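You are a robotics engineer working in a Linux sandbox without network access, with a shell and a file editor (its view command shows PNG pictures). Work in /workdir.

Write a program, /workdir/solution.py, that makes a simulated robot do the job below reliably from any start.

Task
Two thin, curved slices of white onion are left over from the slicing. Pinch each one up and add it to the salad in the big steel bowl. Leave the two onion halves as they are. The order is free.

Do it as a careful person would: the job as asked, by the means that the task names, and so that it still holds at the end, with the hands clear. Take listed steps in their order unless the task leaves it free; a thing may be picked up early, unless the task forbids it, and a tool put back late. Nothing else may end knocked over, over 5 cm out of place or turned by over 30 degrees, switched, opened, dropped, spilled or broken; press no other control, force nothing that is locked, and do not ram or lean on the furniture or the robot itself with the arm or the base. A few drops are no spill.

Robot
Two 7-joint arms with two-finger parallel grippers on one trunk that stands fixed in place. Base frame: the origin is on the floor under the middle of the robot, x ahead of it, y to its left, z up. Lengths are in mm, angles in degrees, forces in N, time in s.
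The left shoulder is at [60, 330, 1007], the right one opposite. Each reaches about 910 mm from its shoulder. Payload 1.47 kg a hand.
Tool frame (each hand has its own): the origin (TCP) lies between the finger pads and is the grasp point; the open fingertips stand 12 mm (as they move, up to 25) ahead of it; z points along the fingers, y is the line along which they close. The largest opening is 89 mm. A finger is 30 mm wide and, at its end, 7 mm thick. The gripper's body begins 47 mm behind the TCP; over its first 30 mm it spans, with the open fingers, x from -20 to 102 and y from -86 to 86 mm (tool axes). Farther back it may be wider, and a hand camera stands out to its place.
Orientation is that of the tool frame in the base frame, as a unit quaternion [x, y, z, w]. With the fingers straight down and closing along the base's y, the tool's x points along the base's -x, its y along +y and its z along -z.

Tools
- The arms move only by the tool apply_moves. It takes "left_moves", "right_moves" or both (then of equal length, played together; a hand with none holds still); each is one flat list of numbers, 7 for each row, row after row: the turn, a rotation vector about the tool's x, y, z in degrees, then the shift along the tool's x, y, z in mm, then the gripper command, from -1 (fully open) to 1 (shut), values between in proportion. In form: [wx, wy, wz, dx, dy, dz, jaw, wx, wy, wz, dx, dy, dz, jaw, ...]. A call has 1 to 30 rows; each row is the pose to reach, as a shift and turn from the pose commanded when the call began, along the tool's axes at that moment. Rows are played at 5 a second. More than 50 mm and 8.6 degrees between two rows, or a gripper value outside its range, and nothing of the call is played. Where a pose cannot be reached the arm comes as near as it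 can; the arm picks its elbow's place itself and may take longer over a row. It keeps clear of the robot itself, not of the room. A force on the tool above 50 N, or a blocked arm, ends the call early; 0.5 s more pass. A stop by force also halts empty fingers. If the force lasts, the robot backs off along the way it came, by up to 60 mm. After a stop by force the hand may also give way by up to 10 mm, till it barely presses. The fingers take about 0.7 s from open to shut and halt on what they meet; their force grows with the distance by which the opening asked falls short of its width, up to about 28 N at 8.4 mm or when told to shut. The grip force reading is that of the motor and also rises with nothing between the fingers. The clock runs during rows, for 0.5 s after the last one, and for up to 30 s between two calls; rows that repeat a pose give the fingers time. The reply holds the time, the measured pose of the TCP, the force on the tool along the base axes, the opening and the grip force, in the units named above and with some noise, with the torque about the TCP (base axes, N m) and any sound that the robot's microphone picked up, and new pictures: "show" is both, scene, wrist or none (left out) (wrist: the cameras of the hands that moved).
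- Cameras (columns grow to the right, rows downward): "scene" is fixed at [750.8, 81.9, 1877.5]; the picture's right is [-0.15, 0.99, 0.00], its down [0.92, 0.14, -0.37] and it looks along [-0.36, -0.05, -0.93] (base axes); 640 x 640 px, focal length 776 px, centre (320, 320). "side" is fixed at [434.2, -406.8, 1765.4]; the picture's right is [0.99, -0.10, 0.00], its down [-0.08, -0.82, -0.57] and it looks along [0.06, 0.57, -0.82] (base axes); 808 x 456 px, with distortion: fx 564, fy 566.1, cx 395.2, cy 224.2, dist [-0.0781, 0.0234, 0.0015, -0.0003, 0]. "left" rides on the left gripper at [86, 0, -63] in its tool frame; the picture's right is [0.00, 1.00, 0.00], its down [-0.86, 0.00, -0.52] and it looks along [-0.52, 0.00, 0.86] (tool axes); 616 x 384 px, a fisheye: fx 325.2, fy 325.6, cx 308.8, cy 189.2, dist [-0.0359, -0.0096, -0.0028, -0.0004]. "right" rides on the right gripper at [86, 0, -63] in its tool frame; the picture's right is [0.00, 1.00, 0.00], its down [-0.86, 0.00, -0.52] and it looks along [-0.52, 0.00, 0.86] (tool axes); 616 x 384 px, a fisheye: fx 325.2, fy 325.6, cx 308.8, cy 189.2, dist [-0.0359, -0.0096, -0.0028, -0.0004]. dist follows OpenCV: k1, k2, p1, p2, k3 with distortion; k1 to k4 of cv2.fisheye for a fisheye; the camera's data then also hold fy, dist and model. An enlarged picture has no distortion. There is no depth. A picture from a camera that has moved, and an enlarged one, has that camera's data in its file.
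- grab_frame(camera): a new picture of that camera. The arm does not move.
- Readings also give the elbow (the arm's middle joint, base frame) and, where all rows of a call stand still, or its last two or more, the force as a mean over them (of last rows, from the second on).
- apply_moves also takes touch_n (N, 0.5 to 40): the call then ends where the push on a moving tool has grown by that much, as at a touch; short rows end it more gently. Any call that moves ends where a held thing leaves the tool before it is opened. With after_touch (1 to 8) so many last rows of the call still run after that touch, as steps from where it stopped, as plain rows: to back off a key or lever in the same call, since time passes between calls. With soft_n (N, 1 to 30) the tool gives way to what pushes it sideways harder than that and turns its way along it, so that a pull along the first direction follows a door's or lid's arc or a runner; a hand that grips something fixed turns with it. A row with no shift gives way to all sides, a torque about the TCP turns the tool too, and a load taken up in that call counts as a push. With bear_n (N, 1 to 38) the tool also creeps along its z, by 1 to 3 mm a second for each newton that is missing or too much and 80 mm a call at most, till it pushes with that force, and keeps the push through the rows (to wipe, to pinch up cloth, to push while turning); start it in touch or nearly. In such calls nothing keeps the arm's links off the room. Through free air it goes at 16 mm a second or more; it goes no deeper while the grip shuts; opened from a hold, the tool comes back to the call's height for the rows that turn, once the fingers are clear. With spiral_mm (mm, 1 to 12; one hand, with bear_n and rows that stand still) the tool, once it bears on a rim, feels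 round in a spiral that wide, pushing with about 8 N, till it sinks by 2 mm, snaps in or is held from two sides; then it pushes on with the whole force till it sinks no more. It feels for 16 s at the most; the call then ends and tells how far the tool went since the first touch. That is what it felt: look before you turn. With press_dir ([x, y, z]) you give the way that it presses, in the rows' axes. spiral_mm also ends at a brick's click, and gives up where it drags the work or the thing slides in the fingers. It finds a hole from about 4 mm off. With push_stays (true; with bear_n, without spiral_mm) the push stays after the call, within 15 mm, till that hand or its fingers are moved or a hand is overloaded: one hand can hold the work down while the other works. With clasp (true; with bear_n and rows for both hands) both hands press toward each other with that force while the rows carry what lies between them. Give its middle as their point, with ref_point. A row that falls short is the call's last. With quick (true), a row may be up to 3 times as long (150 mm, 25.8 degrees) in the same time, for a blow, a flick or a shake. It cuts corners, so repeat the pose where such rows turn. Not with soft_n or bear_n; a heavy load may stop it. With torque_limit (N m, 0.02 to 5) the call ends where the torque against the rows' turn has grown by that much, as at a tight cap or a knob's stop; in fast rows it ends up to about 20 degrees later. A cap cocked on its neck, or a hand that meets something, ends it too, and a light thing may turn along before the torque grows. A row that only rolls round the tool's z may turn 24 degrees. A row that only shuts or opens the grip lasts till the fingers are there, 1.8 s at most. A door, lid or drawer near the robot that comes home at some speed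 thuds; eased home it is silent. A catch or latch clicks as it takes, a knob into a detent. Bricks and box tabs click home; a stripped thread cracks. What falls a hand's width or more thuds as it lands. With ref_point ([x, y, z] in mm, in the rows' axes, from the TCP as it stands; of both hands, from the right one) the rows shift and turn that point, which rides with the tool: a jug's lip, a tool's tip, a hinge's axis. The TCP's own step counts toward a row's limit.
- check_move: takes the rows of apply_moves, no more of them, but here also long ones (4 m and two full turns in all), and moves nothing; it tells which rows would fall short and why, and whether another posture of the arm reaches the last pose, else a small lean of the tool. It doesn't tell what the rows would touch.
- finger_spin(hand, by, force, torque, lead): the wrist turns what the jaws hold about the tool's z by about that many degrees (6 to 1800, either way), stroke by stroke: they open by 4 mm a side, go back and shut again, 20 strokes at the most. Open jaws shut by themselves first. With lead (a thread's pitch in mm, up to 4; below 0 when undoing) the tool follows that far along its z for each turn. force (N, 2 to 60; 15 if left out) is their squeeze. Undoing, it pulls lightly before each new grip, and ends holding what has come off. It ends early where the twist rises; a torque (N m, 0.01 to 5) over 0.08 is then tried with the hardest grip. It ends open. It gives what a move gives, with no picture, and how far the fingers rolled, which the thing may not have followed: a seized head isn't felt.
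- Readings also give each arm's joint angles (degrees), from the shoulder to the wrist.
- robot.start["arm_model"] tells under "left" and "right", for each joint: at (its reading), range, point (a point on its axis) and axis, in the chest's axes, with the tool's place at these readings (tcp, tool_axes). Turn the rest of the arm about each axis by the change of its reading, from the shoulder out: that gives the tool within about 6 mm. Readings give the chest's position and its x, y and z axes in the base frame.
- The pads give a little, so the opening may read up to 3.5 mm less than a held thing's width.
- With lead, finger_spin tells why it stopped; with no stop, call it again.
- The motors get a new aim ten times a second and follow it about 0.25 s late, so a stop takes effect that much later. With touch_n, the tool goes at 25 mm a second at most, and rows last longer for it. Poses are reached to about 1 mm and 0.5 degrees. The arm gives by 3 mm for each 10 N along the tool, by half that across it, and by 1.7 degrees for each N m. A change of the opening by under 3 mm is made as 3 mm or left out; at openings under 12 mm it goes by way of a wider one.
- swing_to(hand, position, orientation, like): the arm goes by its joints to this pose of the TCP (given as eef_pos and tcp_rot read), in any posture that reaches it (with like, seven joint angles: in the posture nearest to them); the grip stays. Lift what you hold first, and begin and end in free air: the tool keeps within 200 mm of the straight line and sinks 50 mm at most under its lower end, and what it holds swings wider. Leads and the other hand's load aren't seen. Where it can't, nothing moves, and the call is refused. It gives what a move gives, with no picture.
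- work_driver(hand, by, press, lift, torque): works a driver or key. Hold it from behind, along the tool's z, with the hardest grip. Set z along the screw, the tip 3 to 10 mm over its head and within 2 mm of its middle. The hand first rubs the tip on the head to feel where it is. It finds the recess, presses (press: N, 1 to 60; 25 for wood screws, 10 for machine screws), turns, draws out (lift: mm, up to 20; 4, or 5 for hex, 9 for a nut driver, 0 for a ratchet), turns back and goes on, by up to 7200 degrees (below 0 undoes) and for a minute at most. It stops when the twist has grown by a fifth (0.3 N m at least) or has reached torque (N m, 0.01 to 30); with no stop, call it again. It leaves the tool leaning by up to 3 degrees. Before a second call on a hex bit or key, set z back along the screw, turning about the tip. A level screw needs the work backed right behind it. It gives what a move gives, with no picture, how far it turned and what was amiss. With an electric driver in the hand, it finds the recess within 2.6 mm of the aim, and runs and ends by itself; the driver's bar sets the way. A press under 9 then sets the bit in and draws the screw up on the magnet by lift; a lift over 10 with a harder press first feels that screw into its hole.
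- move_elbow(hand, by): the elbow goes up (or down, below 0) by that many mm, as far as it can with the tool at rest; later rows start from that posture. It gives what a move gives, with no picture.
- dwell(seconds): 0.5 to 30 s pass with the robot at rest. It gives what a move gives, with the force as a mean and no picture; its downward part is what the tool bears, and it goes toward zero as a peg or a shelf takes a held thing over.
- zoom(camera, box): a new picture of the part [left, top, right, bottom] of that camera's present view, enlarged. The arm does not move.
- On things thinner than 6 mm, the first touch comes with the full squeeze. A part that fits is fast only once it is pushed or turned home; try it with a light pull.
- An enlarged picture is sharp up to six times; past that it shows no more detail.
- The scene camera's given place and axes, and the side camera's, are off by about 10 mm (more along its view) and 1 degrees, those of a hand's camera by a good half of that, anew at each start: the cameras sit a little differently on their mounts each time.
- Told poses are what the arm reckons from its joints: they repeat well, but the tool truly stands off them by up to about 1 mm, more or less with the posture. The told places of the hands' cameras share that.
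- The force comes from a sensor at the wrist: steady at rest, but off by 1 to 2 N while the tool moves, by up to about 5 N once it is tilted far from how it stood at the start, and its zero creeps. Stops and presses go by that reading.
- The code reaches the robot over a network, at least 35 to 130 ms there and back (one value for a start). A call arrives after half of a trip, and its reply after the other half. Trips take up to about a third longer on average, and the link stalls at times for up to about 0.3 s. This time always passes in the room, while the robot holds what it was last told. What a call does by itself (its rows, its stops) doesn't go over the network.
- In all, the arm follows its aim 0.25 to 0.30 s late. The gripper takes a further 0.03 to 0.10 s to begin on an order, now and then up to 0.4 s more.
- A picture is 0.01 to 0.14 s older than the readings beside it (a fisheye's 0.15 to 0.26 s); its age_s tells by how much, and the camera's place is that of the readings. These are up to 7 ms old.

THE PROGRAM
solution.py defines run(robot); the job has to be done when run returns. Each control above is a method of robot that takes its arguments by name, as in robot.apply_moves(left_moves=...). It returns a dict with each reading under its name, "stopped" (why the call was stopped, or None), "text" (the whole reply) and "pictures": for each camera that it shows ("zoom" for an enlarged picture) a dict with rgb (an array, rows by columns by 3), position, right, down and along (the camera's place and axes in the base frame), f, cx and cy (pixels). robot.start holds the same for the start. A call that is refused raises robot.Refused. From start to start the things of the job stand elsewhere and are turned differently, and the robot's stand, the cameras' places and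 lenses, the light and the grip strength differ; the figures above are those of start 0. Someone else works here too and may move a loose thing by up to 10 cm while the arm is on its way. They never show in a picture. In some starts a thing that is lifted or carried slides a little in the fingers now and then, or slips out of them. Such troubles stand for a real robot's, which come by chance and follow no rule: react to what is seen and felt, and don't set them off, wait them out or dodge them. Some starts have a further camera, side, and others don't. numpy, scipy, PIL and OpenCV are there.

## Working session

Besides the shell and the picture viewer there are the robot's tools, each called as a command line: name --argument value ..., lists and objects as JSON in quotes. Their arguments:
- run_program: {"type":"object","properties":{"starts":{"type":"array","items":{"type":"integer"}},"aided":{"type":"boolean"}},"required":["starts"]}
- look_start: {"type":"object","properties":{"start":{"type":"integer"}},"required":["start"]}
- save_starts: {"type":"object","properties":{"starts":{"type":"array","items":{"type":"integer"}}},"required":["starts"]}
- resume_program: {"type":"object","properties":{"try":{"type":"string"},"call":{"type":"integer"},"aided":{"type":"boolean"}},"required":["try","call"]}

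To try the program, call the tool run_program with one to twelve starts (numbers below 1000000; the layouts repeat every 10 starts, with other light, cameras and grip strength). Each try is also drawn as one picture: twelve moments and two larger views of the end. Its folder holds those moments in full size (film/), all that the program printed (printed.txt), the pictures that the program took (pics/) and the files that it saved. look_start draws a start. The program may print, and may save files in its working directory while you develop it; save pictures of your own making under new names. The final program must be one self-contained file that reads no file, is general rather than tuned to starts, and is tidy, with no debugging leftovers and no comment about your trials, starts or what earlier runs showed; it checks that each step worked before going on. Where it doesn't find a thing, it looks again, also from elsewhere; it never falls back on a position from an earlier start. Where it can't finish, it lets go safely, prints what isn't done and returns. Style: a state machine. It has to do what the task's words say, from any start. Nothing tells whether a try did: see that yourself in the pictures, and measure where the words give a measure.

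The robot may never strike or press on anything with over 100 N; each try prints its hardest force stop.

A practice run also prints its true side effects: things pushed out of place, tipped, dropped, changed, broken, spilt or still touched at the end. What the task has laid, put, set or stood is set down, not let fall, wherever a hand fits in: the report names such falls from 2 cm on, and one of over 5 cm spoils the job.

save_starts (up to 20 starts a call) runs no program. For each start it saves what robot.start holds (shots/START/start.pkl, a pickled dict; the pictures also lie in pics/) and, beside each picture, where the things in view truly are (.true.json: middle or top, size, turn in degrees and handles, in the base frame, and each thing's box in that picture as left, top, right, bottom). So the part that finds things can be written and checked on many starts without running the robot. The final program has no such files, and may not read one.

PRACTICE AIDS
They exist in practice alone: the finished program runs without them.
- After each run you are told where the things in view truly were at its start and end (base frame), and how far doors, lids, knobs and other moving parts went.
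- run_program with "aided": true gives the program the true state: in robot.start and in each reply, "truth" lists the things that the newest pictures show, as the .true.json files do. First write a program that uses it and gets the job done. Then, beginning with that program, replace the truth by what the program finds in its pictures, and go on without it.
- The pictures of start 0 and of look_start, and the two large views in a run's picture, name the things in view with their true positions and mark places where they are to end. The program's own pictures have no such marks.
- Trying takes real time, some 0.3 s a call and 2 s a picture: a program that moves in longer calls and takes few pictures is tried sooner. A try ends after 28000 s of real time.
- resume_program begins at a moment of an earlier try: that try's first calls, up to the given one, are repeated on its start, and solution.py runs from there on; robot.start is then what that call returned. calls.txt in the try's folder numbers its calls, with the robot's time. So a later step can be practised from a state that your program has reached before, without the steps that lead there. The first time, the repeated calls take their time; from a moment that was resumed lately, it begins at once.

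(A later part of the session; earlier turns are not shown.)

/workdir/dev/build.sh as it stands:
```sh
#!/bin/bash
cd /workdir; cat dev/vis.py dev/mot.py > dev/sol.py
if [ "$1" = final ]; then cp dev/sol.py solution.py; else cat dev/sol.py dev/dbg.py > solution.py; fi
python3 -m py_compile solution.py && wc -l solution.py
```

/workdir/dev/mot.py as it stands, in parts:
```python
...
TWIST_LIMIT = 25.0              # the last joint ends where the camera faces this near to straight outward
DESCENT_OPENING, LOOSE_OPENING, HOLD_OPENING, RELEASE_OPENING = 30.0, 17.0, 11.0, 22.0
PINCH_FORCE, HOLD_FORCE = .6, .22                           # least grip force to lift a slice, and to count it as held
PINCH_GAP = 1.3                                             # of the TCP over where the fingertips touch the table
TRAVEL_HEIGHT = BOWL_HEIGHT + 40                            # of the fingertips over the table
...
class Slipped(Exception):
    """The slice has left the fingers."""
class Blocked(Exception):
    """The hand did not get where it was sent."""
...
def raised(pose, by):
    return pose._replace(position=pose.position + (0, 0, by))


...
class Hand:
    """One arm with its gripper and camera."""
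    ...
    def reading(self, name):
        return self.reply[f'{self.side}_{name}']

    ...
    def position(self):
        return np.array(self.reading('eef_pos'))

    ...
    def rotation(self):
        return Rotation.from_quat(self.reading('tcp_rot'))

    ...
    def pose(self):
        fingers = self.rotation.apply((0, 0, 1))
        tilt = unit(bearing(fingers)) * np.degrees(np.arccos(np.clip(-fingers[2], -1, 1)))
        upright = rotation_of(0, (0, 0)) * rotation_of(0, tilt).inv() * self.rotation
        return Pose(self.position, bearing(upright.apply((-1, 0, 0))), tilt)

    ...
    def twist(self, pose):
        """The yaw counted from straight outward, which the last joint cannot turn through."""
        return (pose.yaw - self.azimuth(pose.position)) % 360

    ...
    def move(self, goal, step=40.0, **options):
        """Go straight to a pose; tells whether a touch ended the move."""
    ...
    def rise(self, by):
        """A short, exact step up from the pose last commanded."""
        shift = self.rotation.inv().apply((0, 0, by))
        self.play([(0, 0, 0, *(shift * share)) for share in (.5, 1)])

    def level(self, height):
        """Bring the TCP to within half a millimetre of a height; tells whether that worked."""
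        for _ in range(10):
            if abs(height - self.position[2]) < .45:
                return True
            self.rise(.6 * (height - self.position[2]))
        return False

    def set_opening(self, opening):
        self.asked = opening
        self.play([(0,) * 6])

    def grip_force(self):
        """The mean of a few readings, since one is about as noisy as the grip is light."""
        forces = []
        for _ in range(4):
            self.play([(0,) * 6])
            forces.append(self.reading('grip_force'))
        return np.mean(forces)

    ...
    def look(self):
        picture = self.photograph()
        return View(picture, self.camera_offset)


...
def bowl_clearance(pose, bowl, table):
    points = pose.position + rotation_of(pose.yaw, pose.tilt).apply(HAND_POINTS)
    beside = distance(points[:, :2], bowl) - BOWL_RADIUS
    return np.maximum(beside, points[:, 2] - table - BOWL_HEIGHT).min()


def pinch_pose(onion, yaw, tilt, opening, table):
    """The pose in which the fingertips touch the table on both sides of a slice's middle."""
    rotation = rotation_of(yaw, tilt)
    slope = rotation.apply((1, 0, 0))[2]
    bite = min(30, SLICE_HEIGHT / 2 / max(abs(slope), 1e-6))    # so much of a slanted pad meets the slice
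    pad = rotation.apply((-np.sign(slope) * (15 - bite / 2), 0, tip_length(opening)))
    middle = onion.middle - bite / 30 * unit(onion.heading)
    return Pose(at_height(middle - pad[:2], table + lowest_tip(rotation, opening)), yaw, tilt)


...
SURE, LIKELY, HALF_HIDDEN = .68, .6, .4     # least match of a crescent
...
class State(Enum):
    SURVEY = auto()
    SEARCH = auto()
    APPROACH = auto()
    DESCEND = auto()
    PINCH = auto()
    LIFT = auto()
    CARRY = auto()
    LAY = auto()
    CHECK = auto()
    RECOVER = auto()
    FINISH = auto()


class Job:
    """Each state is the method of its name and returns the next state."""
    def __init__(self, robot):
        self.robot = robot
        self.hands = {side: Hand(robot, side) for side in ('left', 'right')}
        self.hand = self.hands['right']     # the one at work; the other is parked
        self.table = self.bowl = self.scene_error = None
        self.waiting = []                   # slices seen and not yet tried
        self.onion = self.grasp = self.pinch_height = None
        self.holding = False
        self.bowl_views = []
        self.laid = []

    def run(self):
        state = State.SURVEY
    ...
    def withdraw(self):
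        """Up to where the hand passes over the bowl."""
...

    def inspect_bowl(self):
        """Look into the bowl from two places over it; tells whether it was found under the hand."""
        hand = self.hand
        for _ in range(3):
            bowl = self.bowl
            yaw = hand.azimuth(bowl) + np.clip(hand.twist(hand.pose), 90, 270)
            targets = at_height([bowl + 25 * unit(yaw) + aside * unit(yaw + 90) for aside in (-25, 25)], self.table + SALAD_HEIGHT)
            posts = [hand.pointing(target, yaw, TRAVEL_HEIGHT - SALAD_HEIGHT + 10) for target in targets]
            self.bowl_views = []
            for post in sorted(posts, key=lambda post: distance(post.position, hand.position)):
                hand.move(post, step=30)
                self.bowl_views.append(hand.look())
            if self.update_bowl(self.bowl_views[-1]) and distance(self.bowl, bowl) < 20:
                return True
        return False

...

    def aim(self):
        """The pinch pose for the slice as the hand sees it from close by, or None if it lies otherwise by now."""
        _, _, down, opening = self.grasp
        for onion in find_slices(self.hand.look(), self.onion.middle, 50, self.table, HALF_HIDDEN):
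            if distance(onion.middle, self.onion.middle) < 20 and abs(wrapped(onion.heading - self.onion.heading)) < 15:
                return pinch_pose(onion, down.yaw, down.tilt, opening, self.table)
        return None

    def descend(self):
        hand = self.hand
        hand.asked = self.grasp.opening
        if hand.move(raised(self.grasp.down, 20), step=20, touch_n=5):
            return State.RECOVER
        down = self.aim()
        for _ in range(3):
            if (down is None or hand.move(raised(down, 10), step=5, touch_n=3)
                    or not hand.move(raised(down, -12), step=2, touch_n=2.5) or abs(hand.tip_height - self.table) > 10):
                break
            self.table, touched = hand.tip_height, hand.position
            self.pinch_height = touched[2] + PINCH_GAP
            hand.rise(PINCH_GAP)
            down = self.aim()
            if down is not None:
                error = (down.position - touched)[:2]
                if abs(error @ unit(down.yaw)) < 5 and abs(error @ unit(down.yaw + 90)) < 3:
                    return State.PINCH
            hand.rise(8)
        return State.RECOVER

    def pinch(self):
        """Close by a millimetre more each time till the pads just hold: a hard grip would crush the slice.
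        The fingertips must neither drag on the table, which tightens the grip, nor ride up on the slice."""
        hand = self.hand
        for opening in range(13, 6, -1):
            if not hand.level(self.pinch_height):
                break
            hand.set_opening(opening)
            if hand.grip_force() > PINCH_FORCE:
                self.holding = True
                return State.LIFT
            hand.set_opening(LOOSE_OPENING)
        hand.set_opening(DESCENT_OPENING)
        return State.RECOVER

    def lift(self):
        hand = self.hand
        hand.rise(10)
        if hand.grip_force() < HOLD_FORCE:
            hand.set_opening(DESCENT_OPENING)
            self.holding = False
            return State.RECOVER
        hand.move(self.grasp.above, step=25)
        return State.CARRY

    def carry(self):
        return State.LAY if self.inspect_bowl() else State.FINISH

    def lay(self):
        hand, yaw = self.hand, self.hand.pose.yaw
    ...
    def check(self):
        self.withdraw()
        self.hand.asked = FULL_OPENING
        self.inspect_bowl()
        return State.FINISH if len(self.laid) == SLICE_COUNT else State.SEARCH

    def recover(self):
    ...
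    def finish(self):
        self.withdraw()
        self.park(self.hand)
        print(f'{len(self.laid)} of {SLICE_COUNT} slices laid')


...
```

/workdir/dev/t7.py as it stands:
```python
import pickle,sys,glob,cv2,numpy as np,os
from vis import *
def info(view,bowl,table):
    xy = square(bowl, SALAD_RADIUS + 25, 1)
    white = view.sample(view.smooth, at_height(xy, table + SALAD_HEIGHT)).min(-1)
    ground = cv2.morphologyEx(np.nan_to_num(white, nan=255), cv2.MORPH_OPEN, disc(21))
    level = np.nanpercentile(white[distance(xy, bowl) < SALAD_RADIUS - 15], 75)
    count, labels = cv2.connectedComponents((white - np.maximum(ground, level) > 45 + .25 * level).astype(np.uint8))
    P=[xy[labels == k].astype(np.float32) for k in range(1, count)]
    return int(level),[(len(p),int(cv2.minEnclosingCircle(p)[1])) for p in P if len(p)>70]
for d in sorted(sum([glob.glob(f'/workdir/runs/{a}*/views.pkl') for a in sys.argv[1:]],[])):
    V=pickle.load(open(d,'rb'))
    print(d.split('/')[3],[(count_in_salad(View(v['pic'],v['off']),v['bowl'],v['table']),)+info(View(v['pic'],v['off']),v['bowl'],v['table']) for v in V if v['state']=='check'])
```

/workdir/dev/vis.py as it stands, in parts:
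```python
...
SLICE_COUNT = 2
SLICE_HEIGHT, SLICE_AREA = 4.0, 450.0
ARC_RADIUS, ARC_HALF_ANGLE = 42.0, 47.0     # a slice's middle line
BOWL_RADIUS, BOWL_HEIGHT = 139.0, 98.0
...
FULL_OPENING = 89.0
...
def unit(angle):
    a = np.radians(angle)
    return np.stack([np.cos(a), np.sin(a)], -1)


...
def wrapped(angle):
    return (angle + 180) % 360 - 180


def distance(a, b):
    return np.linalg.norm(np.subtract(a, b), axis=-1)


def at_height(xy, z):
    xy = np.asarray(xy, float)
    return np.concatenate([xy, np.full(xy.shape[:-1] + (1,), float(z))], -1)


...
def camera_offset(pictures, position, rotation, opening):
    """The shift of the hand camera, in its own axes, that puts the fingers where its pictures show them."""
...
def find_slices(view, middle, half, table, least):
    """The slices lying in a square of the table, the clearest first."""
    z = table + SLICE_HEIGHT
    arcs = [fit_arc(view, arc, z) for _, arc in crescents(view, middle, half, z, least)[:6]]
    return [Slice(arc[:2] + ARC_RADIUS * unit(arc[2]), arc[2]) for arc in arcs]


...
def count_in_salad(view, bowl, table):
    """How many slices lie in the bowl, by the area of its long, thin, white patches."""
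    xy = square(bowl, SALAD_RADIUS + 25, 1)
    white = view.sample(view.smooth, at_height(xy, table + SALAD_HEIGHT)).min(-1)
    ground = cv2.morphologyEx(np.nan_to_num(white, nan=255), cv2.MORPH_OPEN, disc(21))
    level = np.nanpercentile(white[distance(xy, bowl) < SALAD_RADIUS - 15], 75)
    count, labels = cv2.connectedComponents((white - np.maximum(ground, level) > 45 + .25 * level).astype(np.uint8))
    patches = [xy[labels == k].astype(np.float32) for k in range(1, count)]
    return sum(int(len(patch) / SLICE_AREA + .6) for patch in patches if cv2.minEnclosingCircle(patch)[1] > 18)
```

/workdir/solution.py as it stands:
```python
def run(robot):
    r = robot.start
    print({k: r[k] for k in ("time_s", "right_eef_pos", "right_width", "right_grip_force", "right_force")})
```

```bash
cd /workdir/dev; sed -i 's/> 45 + .25 \* level/> 70 + .3 * level/' vis.py t7.py; sed -i 's/SLICE_AREA = 4.0, 450.0/SLICE_AREA = 4.0, 400.0/' vis.py; python3 t7.py 016; python3 - <<'EOF'
s = open('mot.py').read()
def rep(a, b):
    global s
    assert s.count(a) == 1, a
    s = s.replace(a, b)
def between(a, b, new):
    global s
    i, j = s.index(a), s.index(b)
    s = s[:i] + new + s[j:]
rep('30.0, 17.0, 11.0, 22.0', '30.0, 18.0, 11.0, 22.0')
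rep('PINCH_GAP = 1.3 ', 'PINCH_GAP = 1.0 ')
rep('''    middle = onion.middle - bite / 30 * unit(onion.heading)
''', '''    centre, across = onion.middle - ARC_RADIUS * unit(onion.heading), unit(yaw + 90)
    middle = centre + (ARC_RADIUS - bite / 15) * across * np.sign(across @ unit(onion.heading))
''')
rep('on both sides of a slice\'s middle."""', 'on both sides of a slice, square to its curve."""')
between('    def aim(self):', '    def lift(self):', '''    def descend(self):
        hand = self.hand
        hand.asked = self.grasp.opening
        if hand.move(raised(self.grasp.down, 20), step=20, touch_n=5):
            return State.RECOVER
        down = self.aim()
        if down is None or hand.move(raised(down, 10), step=5, touch_n=3):
            return State.RECOVER
        self.free_force = hand.reading('force')[2]
        if not hand.move(raised(down, -12), step=2, touch_n=2.5) or abs(hand.tip_height - self.table) > 10:
            return State.RECOVER
        self.table, self.pinch_height = hand.tip_height, hand.position[2] + PINCH_GAP
        hand.rise(2)
        return State.ALIGN

    def align(self):
        """A slice that lies askew would jam between the pads."""
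        hand = self.hand
        for tolerance in (1.2, 1.2, 1.8, 2.5):
            down = self.aim()
            if down is None:
                break
            error = (down.position - hand.position)[:2]
            if np.linalg.norm(error) < tolerance and abs(wrapped(down.yaw - hand.pose.yaw)) < 3 * tolerance:
                return State.PINCH
            if abs(error @ unit(down.yaw + 90)) > 7:
                break
            hand.move(down._replace(position=at_height(down.position[:2], self.pinch_height + 1.5)), step=3)
        return State.RECOVER

    def pinch(self):
        """Close by a millimetre more each time till the pads hold twice running; a hard grip would crush the slice."""
        for opening in range(15, 6, -1):
            if all(self.close_to(opening) > PINCH_FORCE for _ in range(2)):
                self.holding = True
                return State.LIFT
        return State.RECOVER

''')
rep('''    def inspect_bowl(self):''', '''    def aim(self):
        """The pinch pose for the slice as the hand sees it from close by, or None if it lies otherwise by now."""
        _, _, down, opening = self.grasp
        for onion in find_slices(self.hand.look(), self.onion.middle, 50, self.table, HALF_HIDDEN):
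            turn = wrapped(onion.heading - self.onion.heading)
            if distance(onion.middle, self.onion.middle) < 20 and abs(turn) < 15:
                return pinch_pose(onion, down.yaw + turn, down.tilt, opening, self.table)
        return None

    def close_to(self, opening):
        """The grip force at an opening, with fingertips that neither drag on the table nor ride up on the slice."""
        hand = self.hand
        for _ in range(5):
            hand.set_opening(LOOSE_OPENING if hand.asked < LOOSE_OPENING else hand.asked)
            hand.level(self.pinch_height)
            if hand.reading('force')[2] > self.free_force + 1:
                self.pinch_height += .5
                continue
            hand.set_opening(opening)
            force = hand.grip_force()
            if hand.reading('force')[2] < self.free_force + 1:
                return force
            self.pinch_height -= .4
        raise Blocked('the fingers do not get beside the slice')

    def inspect_bowl(self):''')
rep('''        """Bring the TCP to within half a millimetre of a height; tells whether that worked."""
        for _ in range(10):
            if abs(height - self.position[2]) < .45:
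                return True
            self.rise(.6 * (height - self.position[2]))
        return False
''', '''        """Bring the TCP to a height more exactly than a single move does."""
        for _ in range(10):
            if abs(height - self.position[2]) > .42:
                self.rise(.6 * (height - self.position[2]))
''')
rep('''    DESCEND = auto()
''', '''    DESCEND = auto()
    ALIGN = auto()
''')
rep('self.onion = self.grasp = self.pinch_height = None', 'self.onion = self.grasp = self.pinch_height = self.free_force = None')
rep('''        self.laid = []

''', '''        self.laid = []                      # places where slices were let go
        self.in_bowl = 0

''')
rep('''        return State.LAY if self.inspect_bowl() else State.FINISH
''', '''        if not self.inspect_bowl():
            return State.FINISH
        if self.hand.grip_force() < HOLD_FORCE:
            raise Slipped('the fingers are empty')
        return State.LAY
''')
rep('''        if hand.grip_force() < HOLD_FORCE:
            hand.set_opening(DESCENT_OPENING)
            self.holding = False
            return State.RECOVER
''', '''        if hand.grip_force() < HOLD_FORCE:
            raise Slipped('the slice did not come up')
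''')
rep('''        self.inspect_bowl()
        return State.FINISH if len(self.laid) == SLICE_COUNT else State.SEARCH
''', '''        if self.inspect_bowl():
            self.in_bowl = max(count_in_salad(view, self.bowl, self.table) for view in self.bowl_views)
        return State.FINISH if self.in_bowl >= SLICE_COUNT else State.SEARCH
''')
rep('''        self.withdraw()
        self.hand.set_opening(FULL_OPENING)
        self.waiting = []
        return State.SEARCH
''', '''        hand = self.hand
        if hand.asked < LOOSE_OPENING:
            hand.set_opening(RELEASE_OPENING)
        self.withdraw()
        hand.set_opening(FULL_OPENING)
        self.waiting = []
        return State.CHECK if distance(hand.position[:2], self.bowl) < BOWL_RADIUS + 30 else State.SEARCH
''')
rep("print(f'{len(self.laid)} of {SLICE_COUNT} slices laid')", "print(f'{self.in_bowl} of {SLICE_COUNT} slices seen in the bowl')")
open('mot.py', 'w').write(s)
EOF
cat > dbg.py <<'EOF'


_LOG = []
def _wrap():
    np.set_printoptions(precision=1, suppress=True)
    play, photo, close_to, aim = Hand.play, Hand.photograph, Job.close_to, Job.aim
    def p2(self, rows, **o):
        try: return play(self, rows, **o)
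        finally:
            r = self.reading
            _LOG.append(f"  t{self.reply['time_s']} {self.side[0]} n{len(rows)} {r('eef_pos')} F{r('force')} ask{self.asked:.0f} w{r('width')} g{r('grip_force')} j7 {r('joint angles')[6]} {(self.reply['stopped'] or '')[:30]} {self.reply.get('sound') or ''}")
            _G.append(r('grip_force'))
    def ph(self):
        p = photo(self); _V.append(dict(pic=p, off=self.camera_offset.copy(), p=self.position, q=self.rotation.as_quat(), w=self.reading('width'), side=self.side, state=_S[0], table=_S[1].table, bowl=_S[1].bowl, t=self.reply['time_s']))
        return p
    def c2(self, opening):
        f = close_to(self, opening)
        if f > .2: _N.append(f'{opening}:{f:.1f}')
        return f
    def a2(self):
        d = aim(self)
        if d is None: _N.append('none')
        else:
            e = (d.position - self.hand.position)[:2]; _N.append(f'({e @ unit(d.yaw):.1f} {e @ unit(d.yaw + 90):.1f} {wrapped(d.yaw - self.hand.pose.yaw):.0f})')
        return d
    Hand.play, Hand.photograph, Job.close_to, Job.aim = p2, ph, c2, a2
    for st in State:
        name = st.name.lower()
        def mk(f, name):
            def g(self):
                _S[:] = [name, self]; _LOG.append(name.upper()); del _G[:], _N[:]
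                out = None
                try:
                    out = f(self)
                    return out
                finally:
                    msg = ' '.join(_N)
                    if name == 'survey' and out: msg = f'table {self.table} bowl {self.bowl} seen {[(o.middle, int(o.heading)) for o in self.waiting]}'.replace('array', '')
                    if name == 'approach' and self.grasp:
                        d = self.grasp.down; msg = f'{self.hand.side} {self.onion.middle} h{self.onion.heading:.0f} tw{self.hand.twist(d):.0f} pitch {np.dot(d.tilt, unit(d.yaw)):.0f} roll {np.dot(d.tilt, unit(d.yaw + 90)):.1f} w{self.grasp.opening:.0f} cl{bowl_clearance(d, self.bowl, self.table):.0f}'
                    if name == 'descend': msg += f' table {self.table:.1f}'; _Z[:] = [self.pinch_height]
                    if name == 'pinch': msg += f' h{self.hand.position[2] - _Z[0] + PINCH_GAP:.1f} max {max(_G)}'
                    if name in ('lift', 'carry'): msg = f'g{np.mean(_G[-4:] or 0):.1f}'
                    if name == 'lay': msg = f'bowl {self.bowl} at {self.hand.position[:2]} tips {self.hand.tip_height - 25:.0f} g{_G[-3:-2]} touch {"stopped" in "".join(_LOG[-4:])}'
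                    if name == 'check': msg = f'{self.in_bowl}'
                    _T.append(f'{name} {msg} -> {out and out.name[:4]}')
            return g
        setattr(Job, name, mk(getattr(Job, name), name))
_V, _S, _G, _N, _T, _Z = [], [None, None], [], [], [], [0]
_wrap()
def run(robot):
    import pickle
    try: Job(robot).run()
    finally:
        open('log.txt', 'w').write('\n'.join(_LOG)); open('states.txt', 'w').write('\n'.join(_T) + '\n'); pickle.dump(_V, open('views.pkl', 'wb'))
EOF
cat > st.sh <<'EOF'
#!/bin/bash
# st.sh RUN [regex]: compact per-state summary
for d in /workdir/runs/$1*; do echo "== $(basename $d)"; grep -E "${2:-.}" $d/states.txt | sed 's/ -> \(DESC\|ALIG\|PINC\|LIFT\|CARR\|LAY\|CHEC\|APPR\)$//' | grep -v '^search $' | tr '\n' '|' | sed 's/|approach/\n approach/g'; echo; done
EOF
chmod +x st.sh; ./build.sh
```

```text
016_start0 [(1, 61, [(84, 7), (357, 27)]), (1, 60, [(73, 7), (403, 27)]), (2, 56, [(260, 15), (326, 28), (349, 29)]), (2, 51, [(246, 14), (331, 28), (349, 29)])]
016_start1 [(1, 80, [(399, 28)]), (1, 68, [(415, 29)]), (1, 84, [(408, 29)]), (1, 74, [(416, 29)])]
016_start6 [(1, 81, [(407, 30)]), (1, 85, [(450, 30)]), (2, 81, [(440, 30), (419, 31)]), (2, 79, [(428, 29), (435, 32)])]
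834 solution.py
```

run_program --starts '[30,31,32,33,34,35,36,37,38,39]'

```text
start 30: the program ran to its end; ended at 173 s after 158 calls; force stops 0; side effects: none; picture: runs/021_start30/film.png
truly, at the start (base frame, mm): slice of onion middle [686.0, -123.0, 883.0], turned 59.0 degrees; big steel salad bowl middle [490.0, 170.0, 929.0], turned -90.0 degrees; slice of onion middle [686.0, -30.0, 883.0], turned -32.0 degrees; slice of tomato middle [415.0, 174.0, 921.0], turned -80.0 degrees; slice of tomato middle [424.0, 175.0, 916.0], turned -90.0 degrees; strip of chilli middle [415.0, 124.0, 918.0], turned -78.0 degrees; slice of tomato middle [437.0, 92.0, 926.0], turned -90.0 degrees; crumb of minced pork middle [419.0, 147.0, 910.0], turned -89.0 degrees; pinch of chopped herbs middle [413.0, 160.0, 917.0], turned -88.0 degrees; slice of tomato middle [459.0, 197.0, 919.0], turned -89.0 degrees; slice of tomato middle [445.0, 169.0, 910.0], turned -90.0 degrees; pinch of chopped herbs middle [423.0, 206.0, 915.0], turned -91.0 degrees; slice of tomato middle [443.0, 118.0, 914.0], turned -92.0 degrees; slice of tomato middle [465.0, 129.0, 917.0], turned -91.0 degrees; slice of tomato middle [456.0, 207.0, 911.0], turned -89.0 degrees; pinch of chopped herbs middle [434.0, 126.0, 903.0], turned -90.0 degrees
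truly, at the end (base frame, mm): slice of onion middle [476.0, 173.0, 923.0], turned 86.0 degrees; big steel salad bowl middle [490.0, 170.0, 929.0], turned -90.0 degrees; slice of onion middle [521.0, 180.0, 923.0], turned -10.0 degrees; pinch of chopped herbs middle [444.0, 226.0, 910.0], turned -89.0 degrees; slice of tomato middle [480.0, 234.0, 919.0], turned -88.0 degrees; pinch of chopped herbs middle [423.0, 206.0, 915.0], turned -91.0 degrees; slice of tomato middle [415.0, 174.0, 921.0], turned -80.0 degrees; slice of tomato middle [487.0, 242.0, 915.0], turned -88.0 degrees; strip of chilli middle [477.0, 219.0, 916.0], turned -73.0 degrees; slice of tomato middle [456.0, 207.0, 911.0], turned -89.0 degrees; slice of tomato middle [424.0, 175.0, 916.0], turned -90.0 degrees; slice of tomato middle [459.0, 197.0, 919.0], turned -89.0 degrees; pinch of chopped herbs middle [482.0, 237.0, 903.0], turned -90.0 degrees; slice of tomato middle [485.0, 215.0, 910.0], turned -90.0 degrees; strip of chilli middle [486.0, 208.0, 914.0], turned -92.0 degrees; strip of chilli middle [521.0, 238.0, 917.0], turned -85.0 degrees
truly, parts that move: top drawer slides from 0 (shut) to 475 (open) mm: 0 at the start, 0 to 0 on the way, 0 at the end
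2 of 2 slices seen in the bowl

start 31: the program ran to its end; ended at 395 s after 364 calls; force stops 0; side effects: onion slice broken; onion slice broken; picture: runs/021_start31/film.png
truly, at the start (base frame, mm): slice of onion middle [690.0, -100.0, 883.0], turned -90.0 degrees; big steel salad bowl middle [467.0, 176.0, 929.0], turned 8.0 degrees; slice of onion middle [690.0, -20.0, 883.0], turned -90.0 degrees; slice of tomato middle [405.0, 157.0, 919.0], turned 10.0 degrees; strip of chilli middle [395.0, 197.0, 917.0], turned 13.0 degrees; slice of tomato middle [396.0, 163.0, 915.0], turned 10.0 degrees; strip of chilli middle [410.0, 189.0, 919.0], turned 17.0 degrees; strip of chilli middle [399.0, 203.0, 916.0], turned 16.0 degrees; strip of chilli middle [420.0, 156.0, 916.0], turned 24.0 degrees; strip of chilli middle [418.0, 198.0, 917.0], turned 1.0 degrees; slice of tomato middle [405.0, 195.0, 911.0], turned 5.0 degrees; strip of chilli middle [430.0, 166.0, 914.0], turned 6.0 degrees; strip of chilli middle [436.0, 193.0, 917.0], turned 9.0 degrees; slice of tomato middle [423.0, 165.0, 910.0], turned 8.0 degrees; slice of tomato middle [444.0, 142.0, 919.0], turned 9.0 degrees; slice of tomato middle [430.0, 191.0, 912.0], turned 8.0 degrees
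truly, at the end (base frame, mm): slice of onion middle [475.0, 188.0, 921.0], turned -53.0 degrees; big steel salad bowl middle [467.0, 176.0, 929.0], turned 8.0 degrees; slice of onion middle [439.0, 191.0, 923.0], turned -59.0 degrees; slice of tomato middle [422.0, 224.0, 912.0], turned 8.0 degrees; strip of chilli middle [399.0, 203.0, 916.0], turned 16.0 degrees; strip of chilli middle [395.0, 197.0, 917.0], turned 16.0 degrees; pinch of chopped herbs middle [417.0, 228.0, 903.0], turned 8.0 degrees; strip of chilli middle [418.0, 198.0, 917.0], turned 0.0 degrees; strip of chilli middle [408.0, 189.0, 919.0], turned 8.0 degrees; slice of tomato middle [405.0, 195.0, 911.0], turned 5.0 degrees; pinch of chopped herbs middle [450.0, 240.0, 903.0], turned 8.0 degrees; slice of tomato middle [470.0, 236.0, 911.0], turned 9.0 degrees; pinch of chopped herbs middle [401.0, 199.0, 903.0], turned 8.0 degrees; strip of chilli middle [436.0, 193.0, 917.0], turned 9.0 degrees; slice of tomato middle [430.0, 191.0, 912.0], turned 8.0 degrees; pinch of chopped herbs middle [439.0, 210.0, 903.0], turned 8.0 degrees
truly, parts that move: top drawer slides from 0 (shut) to 475 (open) mm: 0 at the start, 0 to 0 on the way, 0 at the end
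PINCH: stopped in row 1 (right hand): the held thing left the tool; the commanded pose is now the measured one
PINCH: stopped in row 1 (right hand): the held thing left the tool; the commanded pose is now the measured one
PINCH: stopped in row 1 (right hand): the held thing left the tool; the commanded pose is now the measured one
2 of 2 slices seen in the bowl

start 32: the program ran to its end; ended at 319 s after 286 calls; force stops 0; side effects: onion slice broken; picture: runs/021_start32/film.png
truly, at the start (base frame, mm): slice of onion middle [649.0, -218.0, 883.0], turned -64.0 degrees; big steel salad bowl middle [402.0, 73.0, 929.0], turned 180.0 degrees; slice of onion middle [644.0, -92.0, 883.0], turned 38.0 degrees; strip of chilli middle [376.0, 42.0, 922.0], turned 180.0 degrees; slice of tomato middle [418.0, 72.0, 918.0], turned -179.0 degrees; slice of tomato middle [361.0, 98.0, 917.0], turned 179.0 degrees; slice of tomato middle [324.0, 126.0, 926.0], turned -180.0 degrees; strip of chilli middle [422.0, 54.0, 917.0], turned -169.0 degrees; slice of tomato middle [389.0, 44.0, 916.0], turned -180.0 degrees; slice of tomato middle [430.0, 103.0, 919.0], turned -179.0 degrees; strip of chilli middle [368.0, 63.0, 913.0], turned -173.0 degrees; strip of chilli middle [430.0, 52.0, 917.0], turned -180.0 degrees; slice of tomato middle [400.0, 72.0, 911.0], turned 180.0 degrees; slice of tomato middle [407.0, 148.0, 921.0], turned -170.0 degrees; slice of tomato middle [350.0, 120.0, 914.0], turned 178.0 degrees; strip of chilli middle [440.0, 77.0, 914.0], turned 178.0 degrees
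truly, at the end (base frame, mm): slice of onion middle [397.0, 73.0, 925.0], turned -28.0 degrees; big steel salad bowl middle [402.0, 73.0, 929.0], turned 180.0 degrees; slice of onion middle [413.0, 74.0, 923.0], turned 61.0 degrees; strip of chilli middle [356.0, 148.0, 918.0], turned -168.0 degrees; slice of tomato middle [324.0, 126.0, 926.0], turned -180.0 degrees; slice of tomato middle [406.0, 148.0, 921.0], turned -171.0 degrees; crumb of minced pork middle [379.0, 144.0, 910.0], turned -179.0 degrees; pinch of chopped herbs middle [393.0, 149.0, 917.0], turned -178.0 degrees; slice of tomato middle [407.0, 139.0, 916.0], turned 180.0 degrees; slice of tomato middle [350.0, 120.0, 914.0], turned 178.0 degrees; pinch of chopped herbs middle [358.0, 129.0, 903.0], turned 180.0 degrees
truly, parts that move: top drawer slides from 0 (shut) to 475 (open) mm: 0 at the start, 0 to 0 on the way, 0 at the end
PINCH: stopped in row 1 (right hand): the held thing left the tool; the commanded pose is now the measured one
PINCH: stopped in row 1 (right hand): the held thing left the tool; the commanded pose is now the measured one
2 of 2 slices seen in the bowl

start 33: the program ran to its end; ended at 224 s after 201 calls; force stops 0; side effects: onion slice broken; picture: runs/021_start33/film.png
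truly, at the start (base frame, mm): slice of onion middle [611.0, -217.0, 883.0], turned 108.0 degrees; big steel salad bowl middle [440.0, 70.0, 929.0], turned -90.0 degrees; slice of onion middle [661.0, -86.0, 883.0], turned -95.0 degrees; slice of tomato middle [365.0, 74.0, 921.0], turned -80.0 degrees; slice of tomato middle [387.0, -8.0, 926.0], turned -90.0 degrees; strip of chilli middle [365.0, 24.0, 918.0], turned -78.0 degrees; slice of tomato middle [374.0, 75.0, 916.0], turned -90.0 degrees; crumb of minced pork middle [369.0, 47.0, 910.0], turned -89.0 degrees; pinch of chopped herbs middle [363.0, 60.0, 917.0], turned -88.0 degrees; slice of tomato middle [393.0, 18.0, 914.0], turned -92.0 degrees; slice of tomato middle [409.0, 98.0, 919.0], turned -89.0 degrees; slice of tomato middle [415.0, 29.0, 917.0], turned -91.0 degrees; slice of tomato middle [395.0, 69.0, 910.0], turned -90.0 degrees; pinch of chopped herbs middle [373.0, 106.0, 915.0], turned -91.0 degrees; slice of tomato middle [406.0, 107.0, 911.0], turned -89.0 degrees; pinch of chopped herbs middle [384.0, 26.0, 903.0], turned -90.0 degrees
truly, at the end (base frame, mm): slice of onion middle [440.0, 72.0, 923.0], turned 134.0 degrees; big steel salad bowl middle [440.0, 70.0, 929.0], turned -90.0 degrees; slice of onion middle [421.0, 64.0, 918.0], turned -68.0 degrees; slice of tomato middle [430.0, 134.0, 919.0], turned -88.0 degrees; slice of tomato middle [437.0, 142.0, 915.0], turned -88.0 degrees
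truly, parts that move: top drawer slides from 0 (shut) to 475 (open) mm: 0 at the start, 0 to 0 on the way, 0 at the end
PINCH: stopped in row 1 (right hand): the held thing left the tool; the commanded pose is now the measured one
2 of 2 slices seen in the bowl

start 34: the program ran to its end; ended at 223 s after 200 calls; force stops 0; side effects: onion slice broken; picture: runs/021_start34/film.png
truly, at the start (base frame, mm): slice of onion middle [619.0, -209.0, 883.0], turned -110.0 degrees; big steel salad bowl middle [440.0, 70.0, 929.0], turned -90.0 degrees; slice of onion middle [623.0, -74.0, 883.0], turned 112.0 degrees; slice of tomato middle [365.0, 74.0, 921.0], turned -80.0 degrees; slice of tomato middle [409.0, 97.0, 919.0], turned -89.0 degrees; slice of tomato middle [374.0, 75.0, 916.0], turned -90.0 degrees; slice of tomato middle [441.0, 86.0, 918.0], turned -89.0 degrees; slice of tomato middle [387.0, -8.0, 926.0], turned -90.0 degrees; strip of chilli middle [427.0, 119.0, 916.0], turned -74.0 degrees; slice of tomato middle [415.0, 29.0, 917.0], turned -91.0 degrees; slice of tomato middle [395.0, 69.0, 910.0], turned -90.0 degrees; strip of chilli middle [365.0, 24.0, 918.0], turned -78.0 degrees; slice of tomato middle [430.0, 134.0, 919.0], turned -88.0 degrees; slice of tomato middle [406.0, 107.0, 911.0], turned -89.0 degrees; strip of chilli middle [436.0, 108.0, 914.0], turned -92.0 degrees; pinch of chopped herbs middle [363.0, 60.0, 917.0], turned -88.0 degrees
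truly, at the end (base frame, mm): slice of onion middle [451.0, 80.0, 924.0], turned -71.0 degrees; big steel salad bowl middle [440.0, 70.0, 929.0], turned -90.0 degrees; slice of onion middle [394.0, 59.0, 924.0], turned 132.0 degrees; slice of tomato middle [430.0, 134.0, 919.0], turned -88.0 degrees; slice of tomato middle [437.0, 142.0, 915.0], turned -88.0 degrees
PINCH: stopped in row 1 (right hand): the held thing left the tool; the commanded pose is now the measured one
2 of 2 slices seen in the bowl

start 35: the program ran to its end; ended at 248 s after 234 calls; force stops 0; side effects: onion slice broken; picture: runs/021_start35/film.png
truly, at the start (base frame, mm): slice of onion middle [690.0, -150.0, 883.0], turned -90.0 degrees; big steel salad bowl middle [485.0, 113.0, 929.0], turned 89.0 degrees; slice of onion middle [677.0, -41.0, 883.0], turned 106.0 degrees; strip of chilli middle [454.0, 139.0, 922.0], turned 90.0 degrees; slice of tomato middle [427.0, 124.0, 911.0], turned 89.0 degrees; slice of tomato middle [456.0, 126.0, 916.0], turned 90.0 degrees; slice of tomato middle [430.0, 76.0, 912.0], turned 89.0 degrees; strip of chilli middle [466.0, 93.0, 917.0], turned 100.0 degrees; strip of chilli middle [464.0, 85.0, 917.0], turned 90.0 degrees; strip of chilli middle [456.0, 68.0, 917.0], turned 82.0 degrees; pinch of chopped herbs middle [419.0, 106.0, 903.0], turned 89.0 degrees; pinch of chopped herbs middle [423.0, 145.0, 903.0], turned 89.0 degrees; strip of chilli middle [464.0, 59.0, 919.0], turned 98.0 degrees; strip of chilli middle [448.0, 50.0, 916.0], turned 97.0 degrees; strip of chilli middle [475.0, 147.0, 913.0], turned 97.0 degrees; slice of tomato middle [484.0, 97.0, 918.0], turned 91.0 degrees
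truly, at the end (base frame, mm): slice of onion middle [496.0, 121.0, 922.0], turned -57.0 degrees; big steel salad bowl middle [485.0, 113.0, 929.0], turned 89.0 degrees; slice of onion middle [457.0, 115.0, 919.0], turned 82.0 degrees; strip of chilli middle [477.0, 192.0, 909.0], turned 107.0 degrees; pinch of chopped herbs middle [444.0, 172.0, 903.0], turned 89.0 degrees; strip of chilli middle [453.0, 140.0, 922.0], turned 88.0 degrees
truly, parts that move: top drawer slides from 0 (shut) to 475 (open) mm: 0 at the start, 0 to 0 on the way, 0 at the end
PINCH: stopped in row 1 (right hand): the held thing left the tool; the commanded pose is now the measured one
CARRY: stopped in row 3 (right hand): the held thing left the tool; the commanded pose is now the measured one
1 of 2 slices seen in the bowl

start 36: the program ran to its end; ended at 254 s after 223 calls; force stops 0; side effects: onion slice broken; picture: runs/021_start36/film.png
truly, at the start (base frame, mm): slice of onion middle [721.0, -236.0, 883.0], turned 171.0 degrees; big steel salad bowl middle [523.0, 53.0, 929.0], turned 87.0 degrees; slice of onion middle [749.0, -72.0, 883.0], turned -107.0 degrees; slice of tomato middle [465.0, 67.0, 911.0], turned 87.0 degrees; strip of chilli middle [493.0, 81.0, 922.0], turned 87.0 degrees; slice of tomato middle [467.0, 19.0, 912.0], turned 87.0 degrees; slice of tomato middle [495.0, 67.0, 916.0], turned 87.0 degrees; pinch of chopped herbs middle [457.0, 49.0, 903.0], turned 87.0 degrees; pinch of chopped herbs middle [462.0, 88.0, 903.0], turned 87.0 degrees; strip of chilli middle [503.0, 34.0, 917.0], turned 98.0 degrees; strip of chilli middle [500.0, 26.0, 917.0], turned 87.0 degrees; strip of chilli middle [492.0, 9.0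, 917.0], turned 79.0 degrees; strip of chilli middle [483.0, -8.0, 916.0], turned 95.0 degrees; pinch of chopped herbs middle [462.0, 14.0, 903.0], turned 87.0 degrees; strip of chilli middle [499.0, 0.0, 919.0], turned 96.0 degrees; strip of chilli middle [488.0, -14.0, 918.0], turned 91.0 degrees
truly, at the end (base frame, mm): slice of onion middle [505.0, 48.0, 925.0], turned 156.0 degrees; big steel salad bowl middle [523.0, 53.0, 929.0], turned 87.0 degrees; slice of onion middle [563.0, 20.0, 926.0], turned -89.0 degrees
truly, parts that move: top drawer slides from 0 (shut) to 475 (open) mm: 0 at the start, 0 to 0 on the way, 0 at the end
PINCH: stopped in row 1 (right hand): the held thing left the tool; the commanded pose is now the measured one
2 of 2 slices seen in the bowl

start 37: the program ran to its end; ended at 175 s after 152 calls; force stops 0; side effects: none; picture: runs/021_start37/film.png
truly, at the start (base frame, mm): slice of onion middle [658.0, -163.0, 883.0], turned 61.0 degrees; big steel salad bowl middle [459.0, 115.0, 929.0], turned -86.0 degrees; slice of onion middle [693.0, -30.0, 883.0], turned 46.0 degrees; slice of tomato middle [384.0, 114.0, 921.0], turned -76.0 degrees; slice of tomato middle [392.0, 115.0, 916.0], turned -86.0 degrees; strip of chilli middle [387.0, 63.0, 918.0], turned -74.0 degrees; slice of tomato middle [412.0, 33.0, 926.0], turned -86.0 degrees; pinch of chopped herbs middle [383.0, 100.0, 917.0], turned -84.0 degrees; slice of tomato middle [427.0, 140.0, 919.0], turned -85.0 degrees; pinch of chopped herbs middle [389.0, 146.0, 915.0], turned -87.0 degrees; slice of tomato middle [414.0, 111.0, 910.0], turned -86.0 degrees; slice of tomato middle [416.0, 60.0, 914.0], turned -88.0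 degrees; slice of tomato middle [437.0, 73.0, 917.0], turned -87.0 degrees; slice of tomato middle [422.0, 150.0, 911.0], turned -85.0 degrees; pinch of chopped herbs middle [406.0, 67.0, 903.0], turned -86.0 degrees; strip of chilli middle [442.0, 163.0, 916.0], turned -70.0 degrees
truly, at the end (base frame, mm): slice of onion middle [478.0, 107.0, 927.0], turned 88.0 degrees; big steel salad bowl middle [459.0, 115.0, 929.0], turned -86.0 degrees; slice of onion middle [452.0, 118.0, 922.0], turned 68.0 degrees; slice of tomato middle [444.0, 178.0, 919.0], turned -84.0 degrees; slice of tomato middle [451.0, 187.0, 915.0], turned -84.0 degrees; pinch of chopped herbs middle [409.0, 168.0, 910.0], turned -85.0 degrees; strip of chilli middle [442.0, 163.0, 916.0], turned -69.0 degrees; pinch of chopped herbs middle [447.0, 181.0, 903.0], turned -86.0 degrees; pinch of chopped herbs middle [389.0, 146.0, 915.0], turned -87.0 degrees; strip of chilli middle [485.0, 185.0, 917.0], turned -81.0 degrees; slice of tomato middle [422.0, 150.0, 911.0], turned -85.0 degrees; slice of tomato middle [427.0, 140.0, 919.0], turned -85.0 degrees; strip of chilli middle [476.0, 171.0, 919.0], turned -77.0 degrees; slice of tomato middle [451.0, 159.0, 910.0], turned -86.0 degrees; strip of chilli middle [491.0, 181.0, 916.0], turned -78.0 degrees; slice of tomato middle [384.0, 114.0, 921.0], turned -76.0 degrees
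truly, parts that move: top drawer slides from 0 (shut) to 475 (open) mm: 0 at the start, 0 to 0 on the way, 0 at the end
2 of 2 slices seen in the bowl

start 38: the program ran to its end; ended at 1850 s after 1614 calls; force stops 0; side effects: onion slice broken; picture: runs/021_start38/film.png
truly, at the start (base frame, mm): slice of onion middle [690.0, -150.0, 883.0], turned -90.0 degrees; big steel salad bowl middle [471.0, 2.0, 929.0], turned -171.0 degrees; slice of onion middle [702.0, -27.0, 883.0], turned 71.0 degrees; strip of chilli middle [450.0, -33.0, 922.0], turned -171.0 degrees; crumb of minced pork middle [392.0, -23.0, 914.0], turned -168.0 degrees; crumb of minced pork middle [413.0, -29.0, 911.0], turned -171.0 degrees; strip of chilli middle [394.0, -19.0, 909.0], turned -154.0 degrees; slice of tomato middle [470.0, -57.0, 911.0], turned -171.0 degrees; pinch of chopped herbs middle [420.0, -48.0, 903.0], turned -171.0 degrees; crumb of minced pork middle [395.0, -11.0, 911.0], turned -167.0 degrees; pinch of chopped herbs middle [450.0, -65.0, 903.0], turned -171.0 degrees; slice of tomato middle [463.0, -29.0, 916.0], turned -170.0 degrees; strip of chilli middle [439.0, -13.0, 913.0], turned -164.0 degrees; slice of tomato middle [385.0, 42.0, 926.0], turned -171.0 degrees; pinch of chopped herbs middle [407.0, -14.0, 903.0], turned -171.0 degrees; pinch of chopped herbs middle [439.0, -26.0, 903.0], turned -171.0 degrees
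truly, at the end (base frame, mm): slice of onion middle [691.0, -151.0, 883.0], turned -90.0 degrees; big steel salad bowl middle [471.0, 2.0, 929.0], turned -171.0 degrees; slice of onion middle [692.0, -11.0, 883.0], turned 69.0 degrees
PINCH: the fingers do not get beside the slice
PINCH: the fingers do not get beside the slice
PINCH: the fingers do not get beside the slice
PINCH: the fingers do not get beside the slice
PINCH: the fingers do not get beside the slice
PINCH: the fingers do not get beside the slice
PINCH: the fingers do not get beside the slice
PINCH: the fingers do not get beside the slice
PINCH: the fingers do not get beside the slice
PINCH: the fingers do not get beside the slice
PINCH: the fingers do not get beside the slice
PINCH: the fingers do not get beside the slice
PINCH: the fingers do not get beside the slice
PINCH: the fingers do not get beside the slice
PINCH: the fingers do not get beside the slice
PINCH: the fingers do not get beside the slice
PINCH: the fingers do not get beside the slice
PINCH: the fingers do not get beside the slice
PINCH: the fingers do not get beside the slice
PINCH: stopped in row 1 (right hand): the held thing left the tool; the commanded pose is now the measured one
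0 of 2 slices seen in the bowl

start 39: the program ran to its end; ended at 1601 s after 1602 calls; force stops 0; side effects: none; picture: runs/021_start39/film.png
truly, at the start (base frame, mm): slice of onion middle [667.0, -146.0, 883.0], turned 58.0 degrees; big steel salad bowl middle [490.0, 120.0, 929.0], turned -90.0 degrees; slice of onion middle [714.0, -58.0, 883.0], turned -93.0 degrees; slice of tomato middle [437.0, 42.0, 926.0], turned -90.0 degrees; slice of tomato middle [415.0, 124.0, 921.0], turned -80.0 degrees; strip of chilli middle [415.0, 74.0, 918.0], turned -78.0 degrees; slice of tomato middle [424.0, 125.0, 916.0], turned -90.0 degrees; pinch of chopped herbs middle [413.0, 110.0, 917.0], turned -88.0 degrees; slice of tomato middle [443.0, 68.0, 914.0], turned -92.0 degrees; crumb of minced pork middle [502.0, 38.0, 914.0], turned -87.0 degrees; slice of tomato middle [465.0, 79.0, 917.0], turned -91.0 degrees; slice of tomato middle [445.0, 119.0, 910.0], turned -90.0 degrees; strip of chilli middle [499.0, 41.0, 909.0], turned -73.0 degrees; pinch of chopped herbs middle [423.0, 156.0, 915.0], turned -91.0 degrees; slice of tomato middle [459.0, 148.0, 919.0], turned -89.0 degrees; pinch of chopped herbs middle [458.0, 57.0, 903.0], turned -90.0 degrees
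truly, at the end (base frame, mm): slice of onion middle [473.0, 108.0, 924.0], turned 74.0 degrees; big steel salad bowl middle [490.0, 120.0, 929.0], turned -90.0 degrees; slice of onion middle [728.0, -62.0, 883.0], turned -97.0 degrees; slice of tomato middle [480.0, 184.0, 919.0], turned -88.0 degrees; pinch of chopped herbs middle [444.0, 177.0, 910.0], turned -89.0 degrees; slice of tomato middle [487.0, 192.0, 915.0], turned -88.0 degrees; pinch of chopped herbs middle [423.0, 156.0, 915.0], turned -91.0 degrees; strip of chilli middle [477.0, 169.0, 916.0], turned -74.0 degrees; slice of tomato middle [415.0, 124.0, 921.0], turned -80.0 degrees; slice of tomato middle [456.0, 157.0, 911.0], turned -89.0 degrees; slice of tomato middle [459.0, 148.0, 919.0], turned -89.0 degrees
truly, parts that move: top drawer slides from 0 (shut) to 475 (open) mm: 0 at the start, 0 to 0 on the way, 0 at the end
LIFT: stopped in row 6 (right hand): the held thing left the tool; the commanded pose is now the measured one
PINCH: the fingers do not get beside the slice
PINCH: the fingers do not get beside the slice
PINCH: the fingers do not get beside the slice
PINCH: the fingers do not get beside the slice
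PINCH: the fingers do not get beside the slice
PINCH: the fingers do not get beside the slice
PINCH: the fingers do not get beside the slice
PINCH: the fingers do not get beside the slice
PINCH: the fingers do not get beside the slice
PINCH: the fingers do not get beside the slice
PINCH: the fingers do not get beside the slice
PINCH: the fingers do not get beside the slice
PINCH: the fingers do not get beside the slice
PINCH: the fingers do not get beside the slice
PINCH: the fingers do not get beside the slice
LIFT: the slice did not come up
PINCH: the fingers do not get beside the slice
1 of 2 slices seen in the bowl
```

```bash
cd /workdir; for s in 30 31 32 33 34 35 36 37; do dev/st.sh 021_start$s 'desc|align|pinch|lift|carry' | cut -c1-900; done
```

```text
== 021_start30
descend (-3.1 0.0 1) table 882.1|align (1.4 -0.3 1) (-0.2 0.3 0)|pinch 12:0.3 11:1.3 11:1.8 h1.4 max 2.5|lift g1.5|carry g1.8|descend (-1.6 -0.7 0) table 882.1|align (0.1 0.2 0)|pinch 10:3.0 10:2.7 h0.6 max 4.2|lift g3.0|carry g3.2|
== 021_start31
descend (-3.0 1.6 0) table 881.8|align (1.4 0.1 1) (-0.6 -0.1 -1)|pinch 11:0.5 h1.1 max 1.3 -> None|descend (-0.5 1.6 1) table 881.6|align (-1.6 0.2 -2) (-1.1 0.4 0)|pinch 10:1.0 10:0.4 9:2.7 h1.0 max 27.0 -> None|descend (-1.5 2.4 -1) table 881.5|align (-2.1 -0.4 -4) (-1.6 -0.5 -1) (1.8 -0.3 2)|pinch 11:0.9 h1.1 max 22.2 -> None|descend (-0.2 1.4 0) table 881.8|align (-1.0 0.0 -1)|pinch 10:3.1 10:1.4 h1.1 max 3.5|lift g1.0|carry g1.3|descend (-1.8 2.8 -1) table 881.8|align (0.8 0.3 2)|pinch 8:2.7 8:3.3 h1.1 max 3.8|lift g3.5|carry g3.3|
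== 021_start32
descend (-2.2 0.8 -1) table 883.1|align (1.3 0.4 0) (-1.6 -0.6 2) (1.2 -0.5 -2)|pinch 11:0.8 11:0.3 h1.2 max 9.9 -> None|descend (-1.7 0.1 -0) table 882.9|align (0.6 0.6 -0)|pinch 10:1.4 10:2.9 h0.6 max 3.4|lift g3.0|carry g2.9|descend (-2.1 -0.2 -2) table 883.0|align (-0.3 0.3 -0)|pinch 12:0.8 12:0.4 h0.8 max 7.7 -> None|descend (0.5 0.8 0) table 882.8|align (0.9 -0.0 2)|pinch 11:1.2 11:0.5 10:3.8 10:3.0 h1.1 max 4.2|lift g3.1|carry g3.3|
== 021_start33
descend (-4.0 -0.9 1) table 881.4|align (3.6 -0.5 -2) (0.7 0.4 1)|pinch 11:0.5 h0.6 max 8.0 -> None|descend (-3.1 -1.7 2) table 881.2|align (0.1 -0.7 -2)|pinch 12:1.0 12:0.8 h1.2 max 1.7|lift g0.6|carry g0.5|descend (-0.5 0.2 1) table 881.3|align (-0.4 -0.5 0)|pinch 10:1.7 10:0.9 h1.0 max 1.9|lift g0.7|carry g0.7|
== 021_start34
descend (-6.2 0.3 -2) table 882.2|align (4.7 0.2 1) (-0.4 0.3 0)|pinch 12:0.6 h0.9 max 2.2 -> None|descend (-2.1 0.7 1) table 881.9|align (-0.2 0.1 -1)|pinch 10:0.8 10:0.8 h1.1 max 1.2|lift g0.6|carry g0.7|descend (-0.5 0.3 0) table 882.1|align (-0.4 -0.2 0)|pinch 11:0.8 11:0.6 h1.0 max 1.4|lift g0.5|carry g0.6|
== 021_start35
descend (-0.8 0.0 -1) table 882.7|align (0.3 -0.5 0)|pinch 11:0.6 10:0.5 h0.9 max 1.7 -> None|descend (-0.2 -0.1 -0) table 882.5|align (0.1 -0.3 -1)|pinch 12:0.4 11:1.4 11:2.2 h1.0 max 2.6|lift g2.1|carry g2.3|descend (-1.8 0.1 2) table 882.7|align (-0.8 -1.2 -1) (1.0 1.3 0) (1.1 -0.0 -2)|pinch 8:3.6 8:14.9 h1.2 max 16.0|lift g14.3|carry g7.2 -> None|
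== 021_start36
descend (-2.2 0.3 3) table 882.3|align (0.1 -0.3 -0)|pinch 11:0.8 11:0.5 h0.9 max 1.0 -> None|descend (-0.5 1.3 -0) table 882.4|align (-0.9 -0.5 1)|pinch 10:1.6 10:0.7 h0.8 max 2.1|lift g0.6|carry g0.9|descend (-0.7 0.9 0) table 882.3|align (-0.8 -0.1 -1)|pinch 8:2.7 8:3.2 h1.0 max 3.9|lift g3.5|carry g3.5|
== 021_start37
descend (-2.3 -2.1 -2) table 882.3|align (1.7 -0.1 1) (0.0 0.6 -0)|pinch 11:0.9 11:0.7 h1.4 max 1.3|lift g0.6|carry g0.3|descend (-0.2 -0.6 1) table 882.3|align (-1.8 -0.4 2) (0.2 0.5 0)|pinch 12:0.4 11:1.5 11:0.9 h0.8 max 1.8|lift g1.0|carry g0.6|
```

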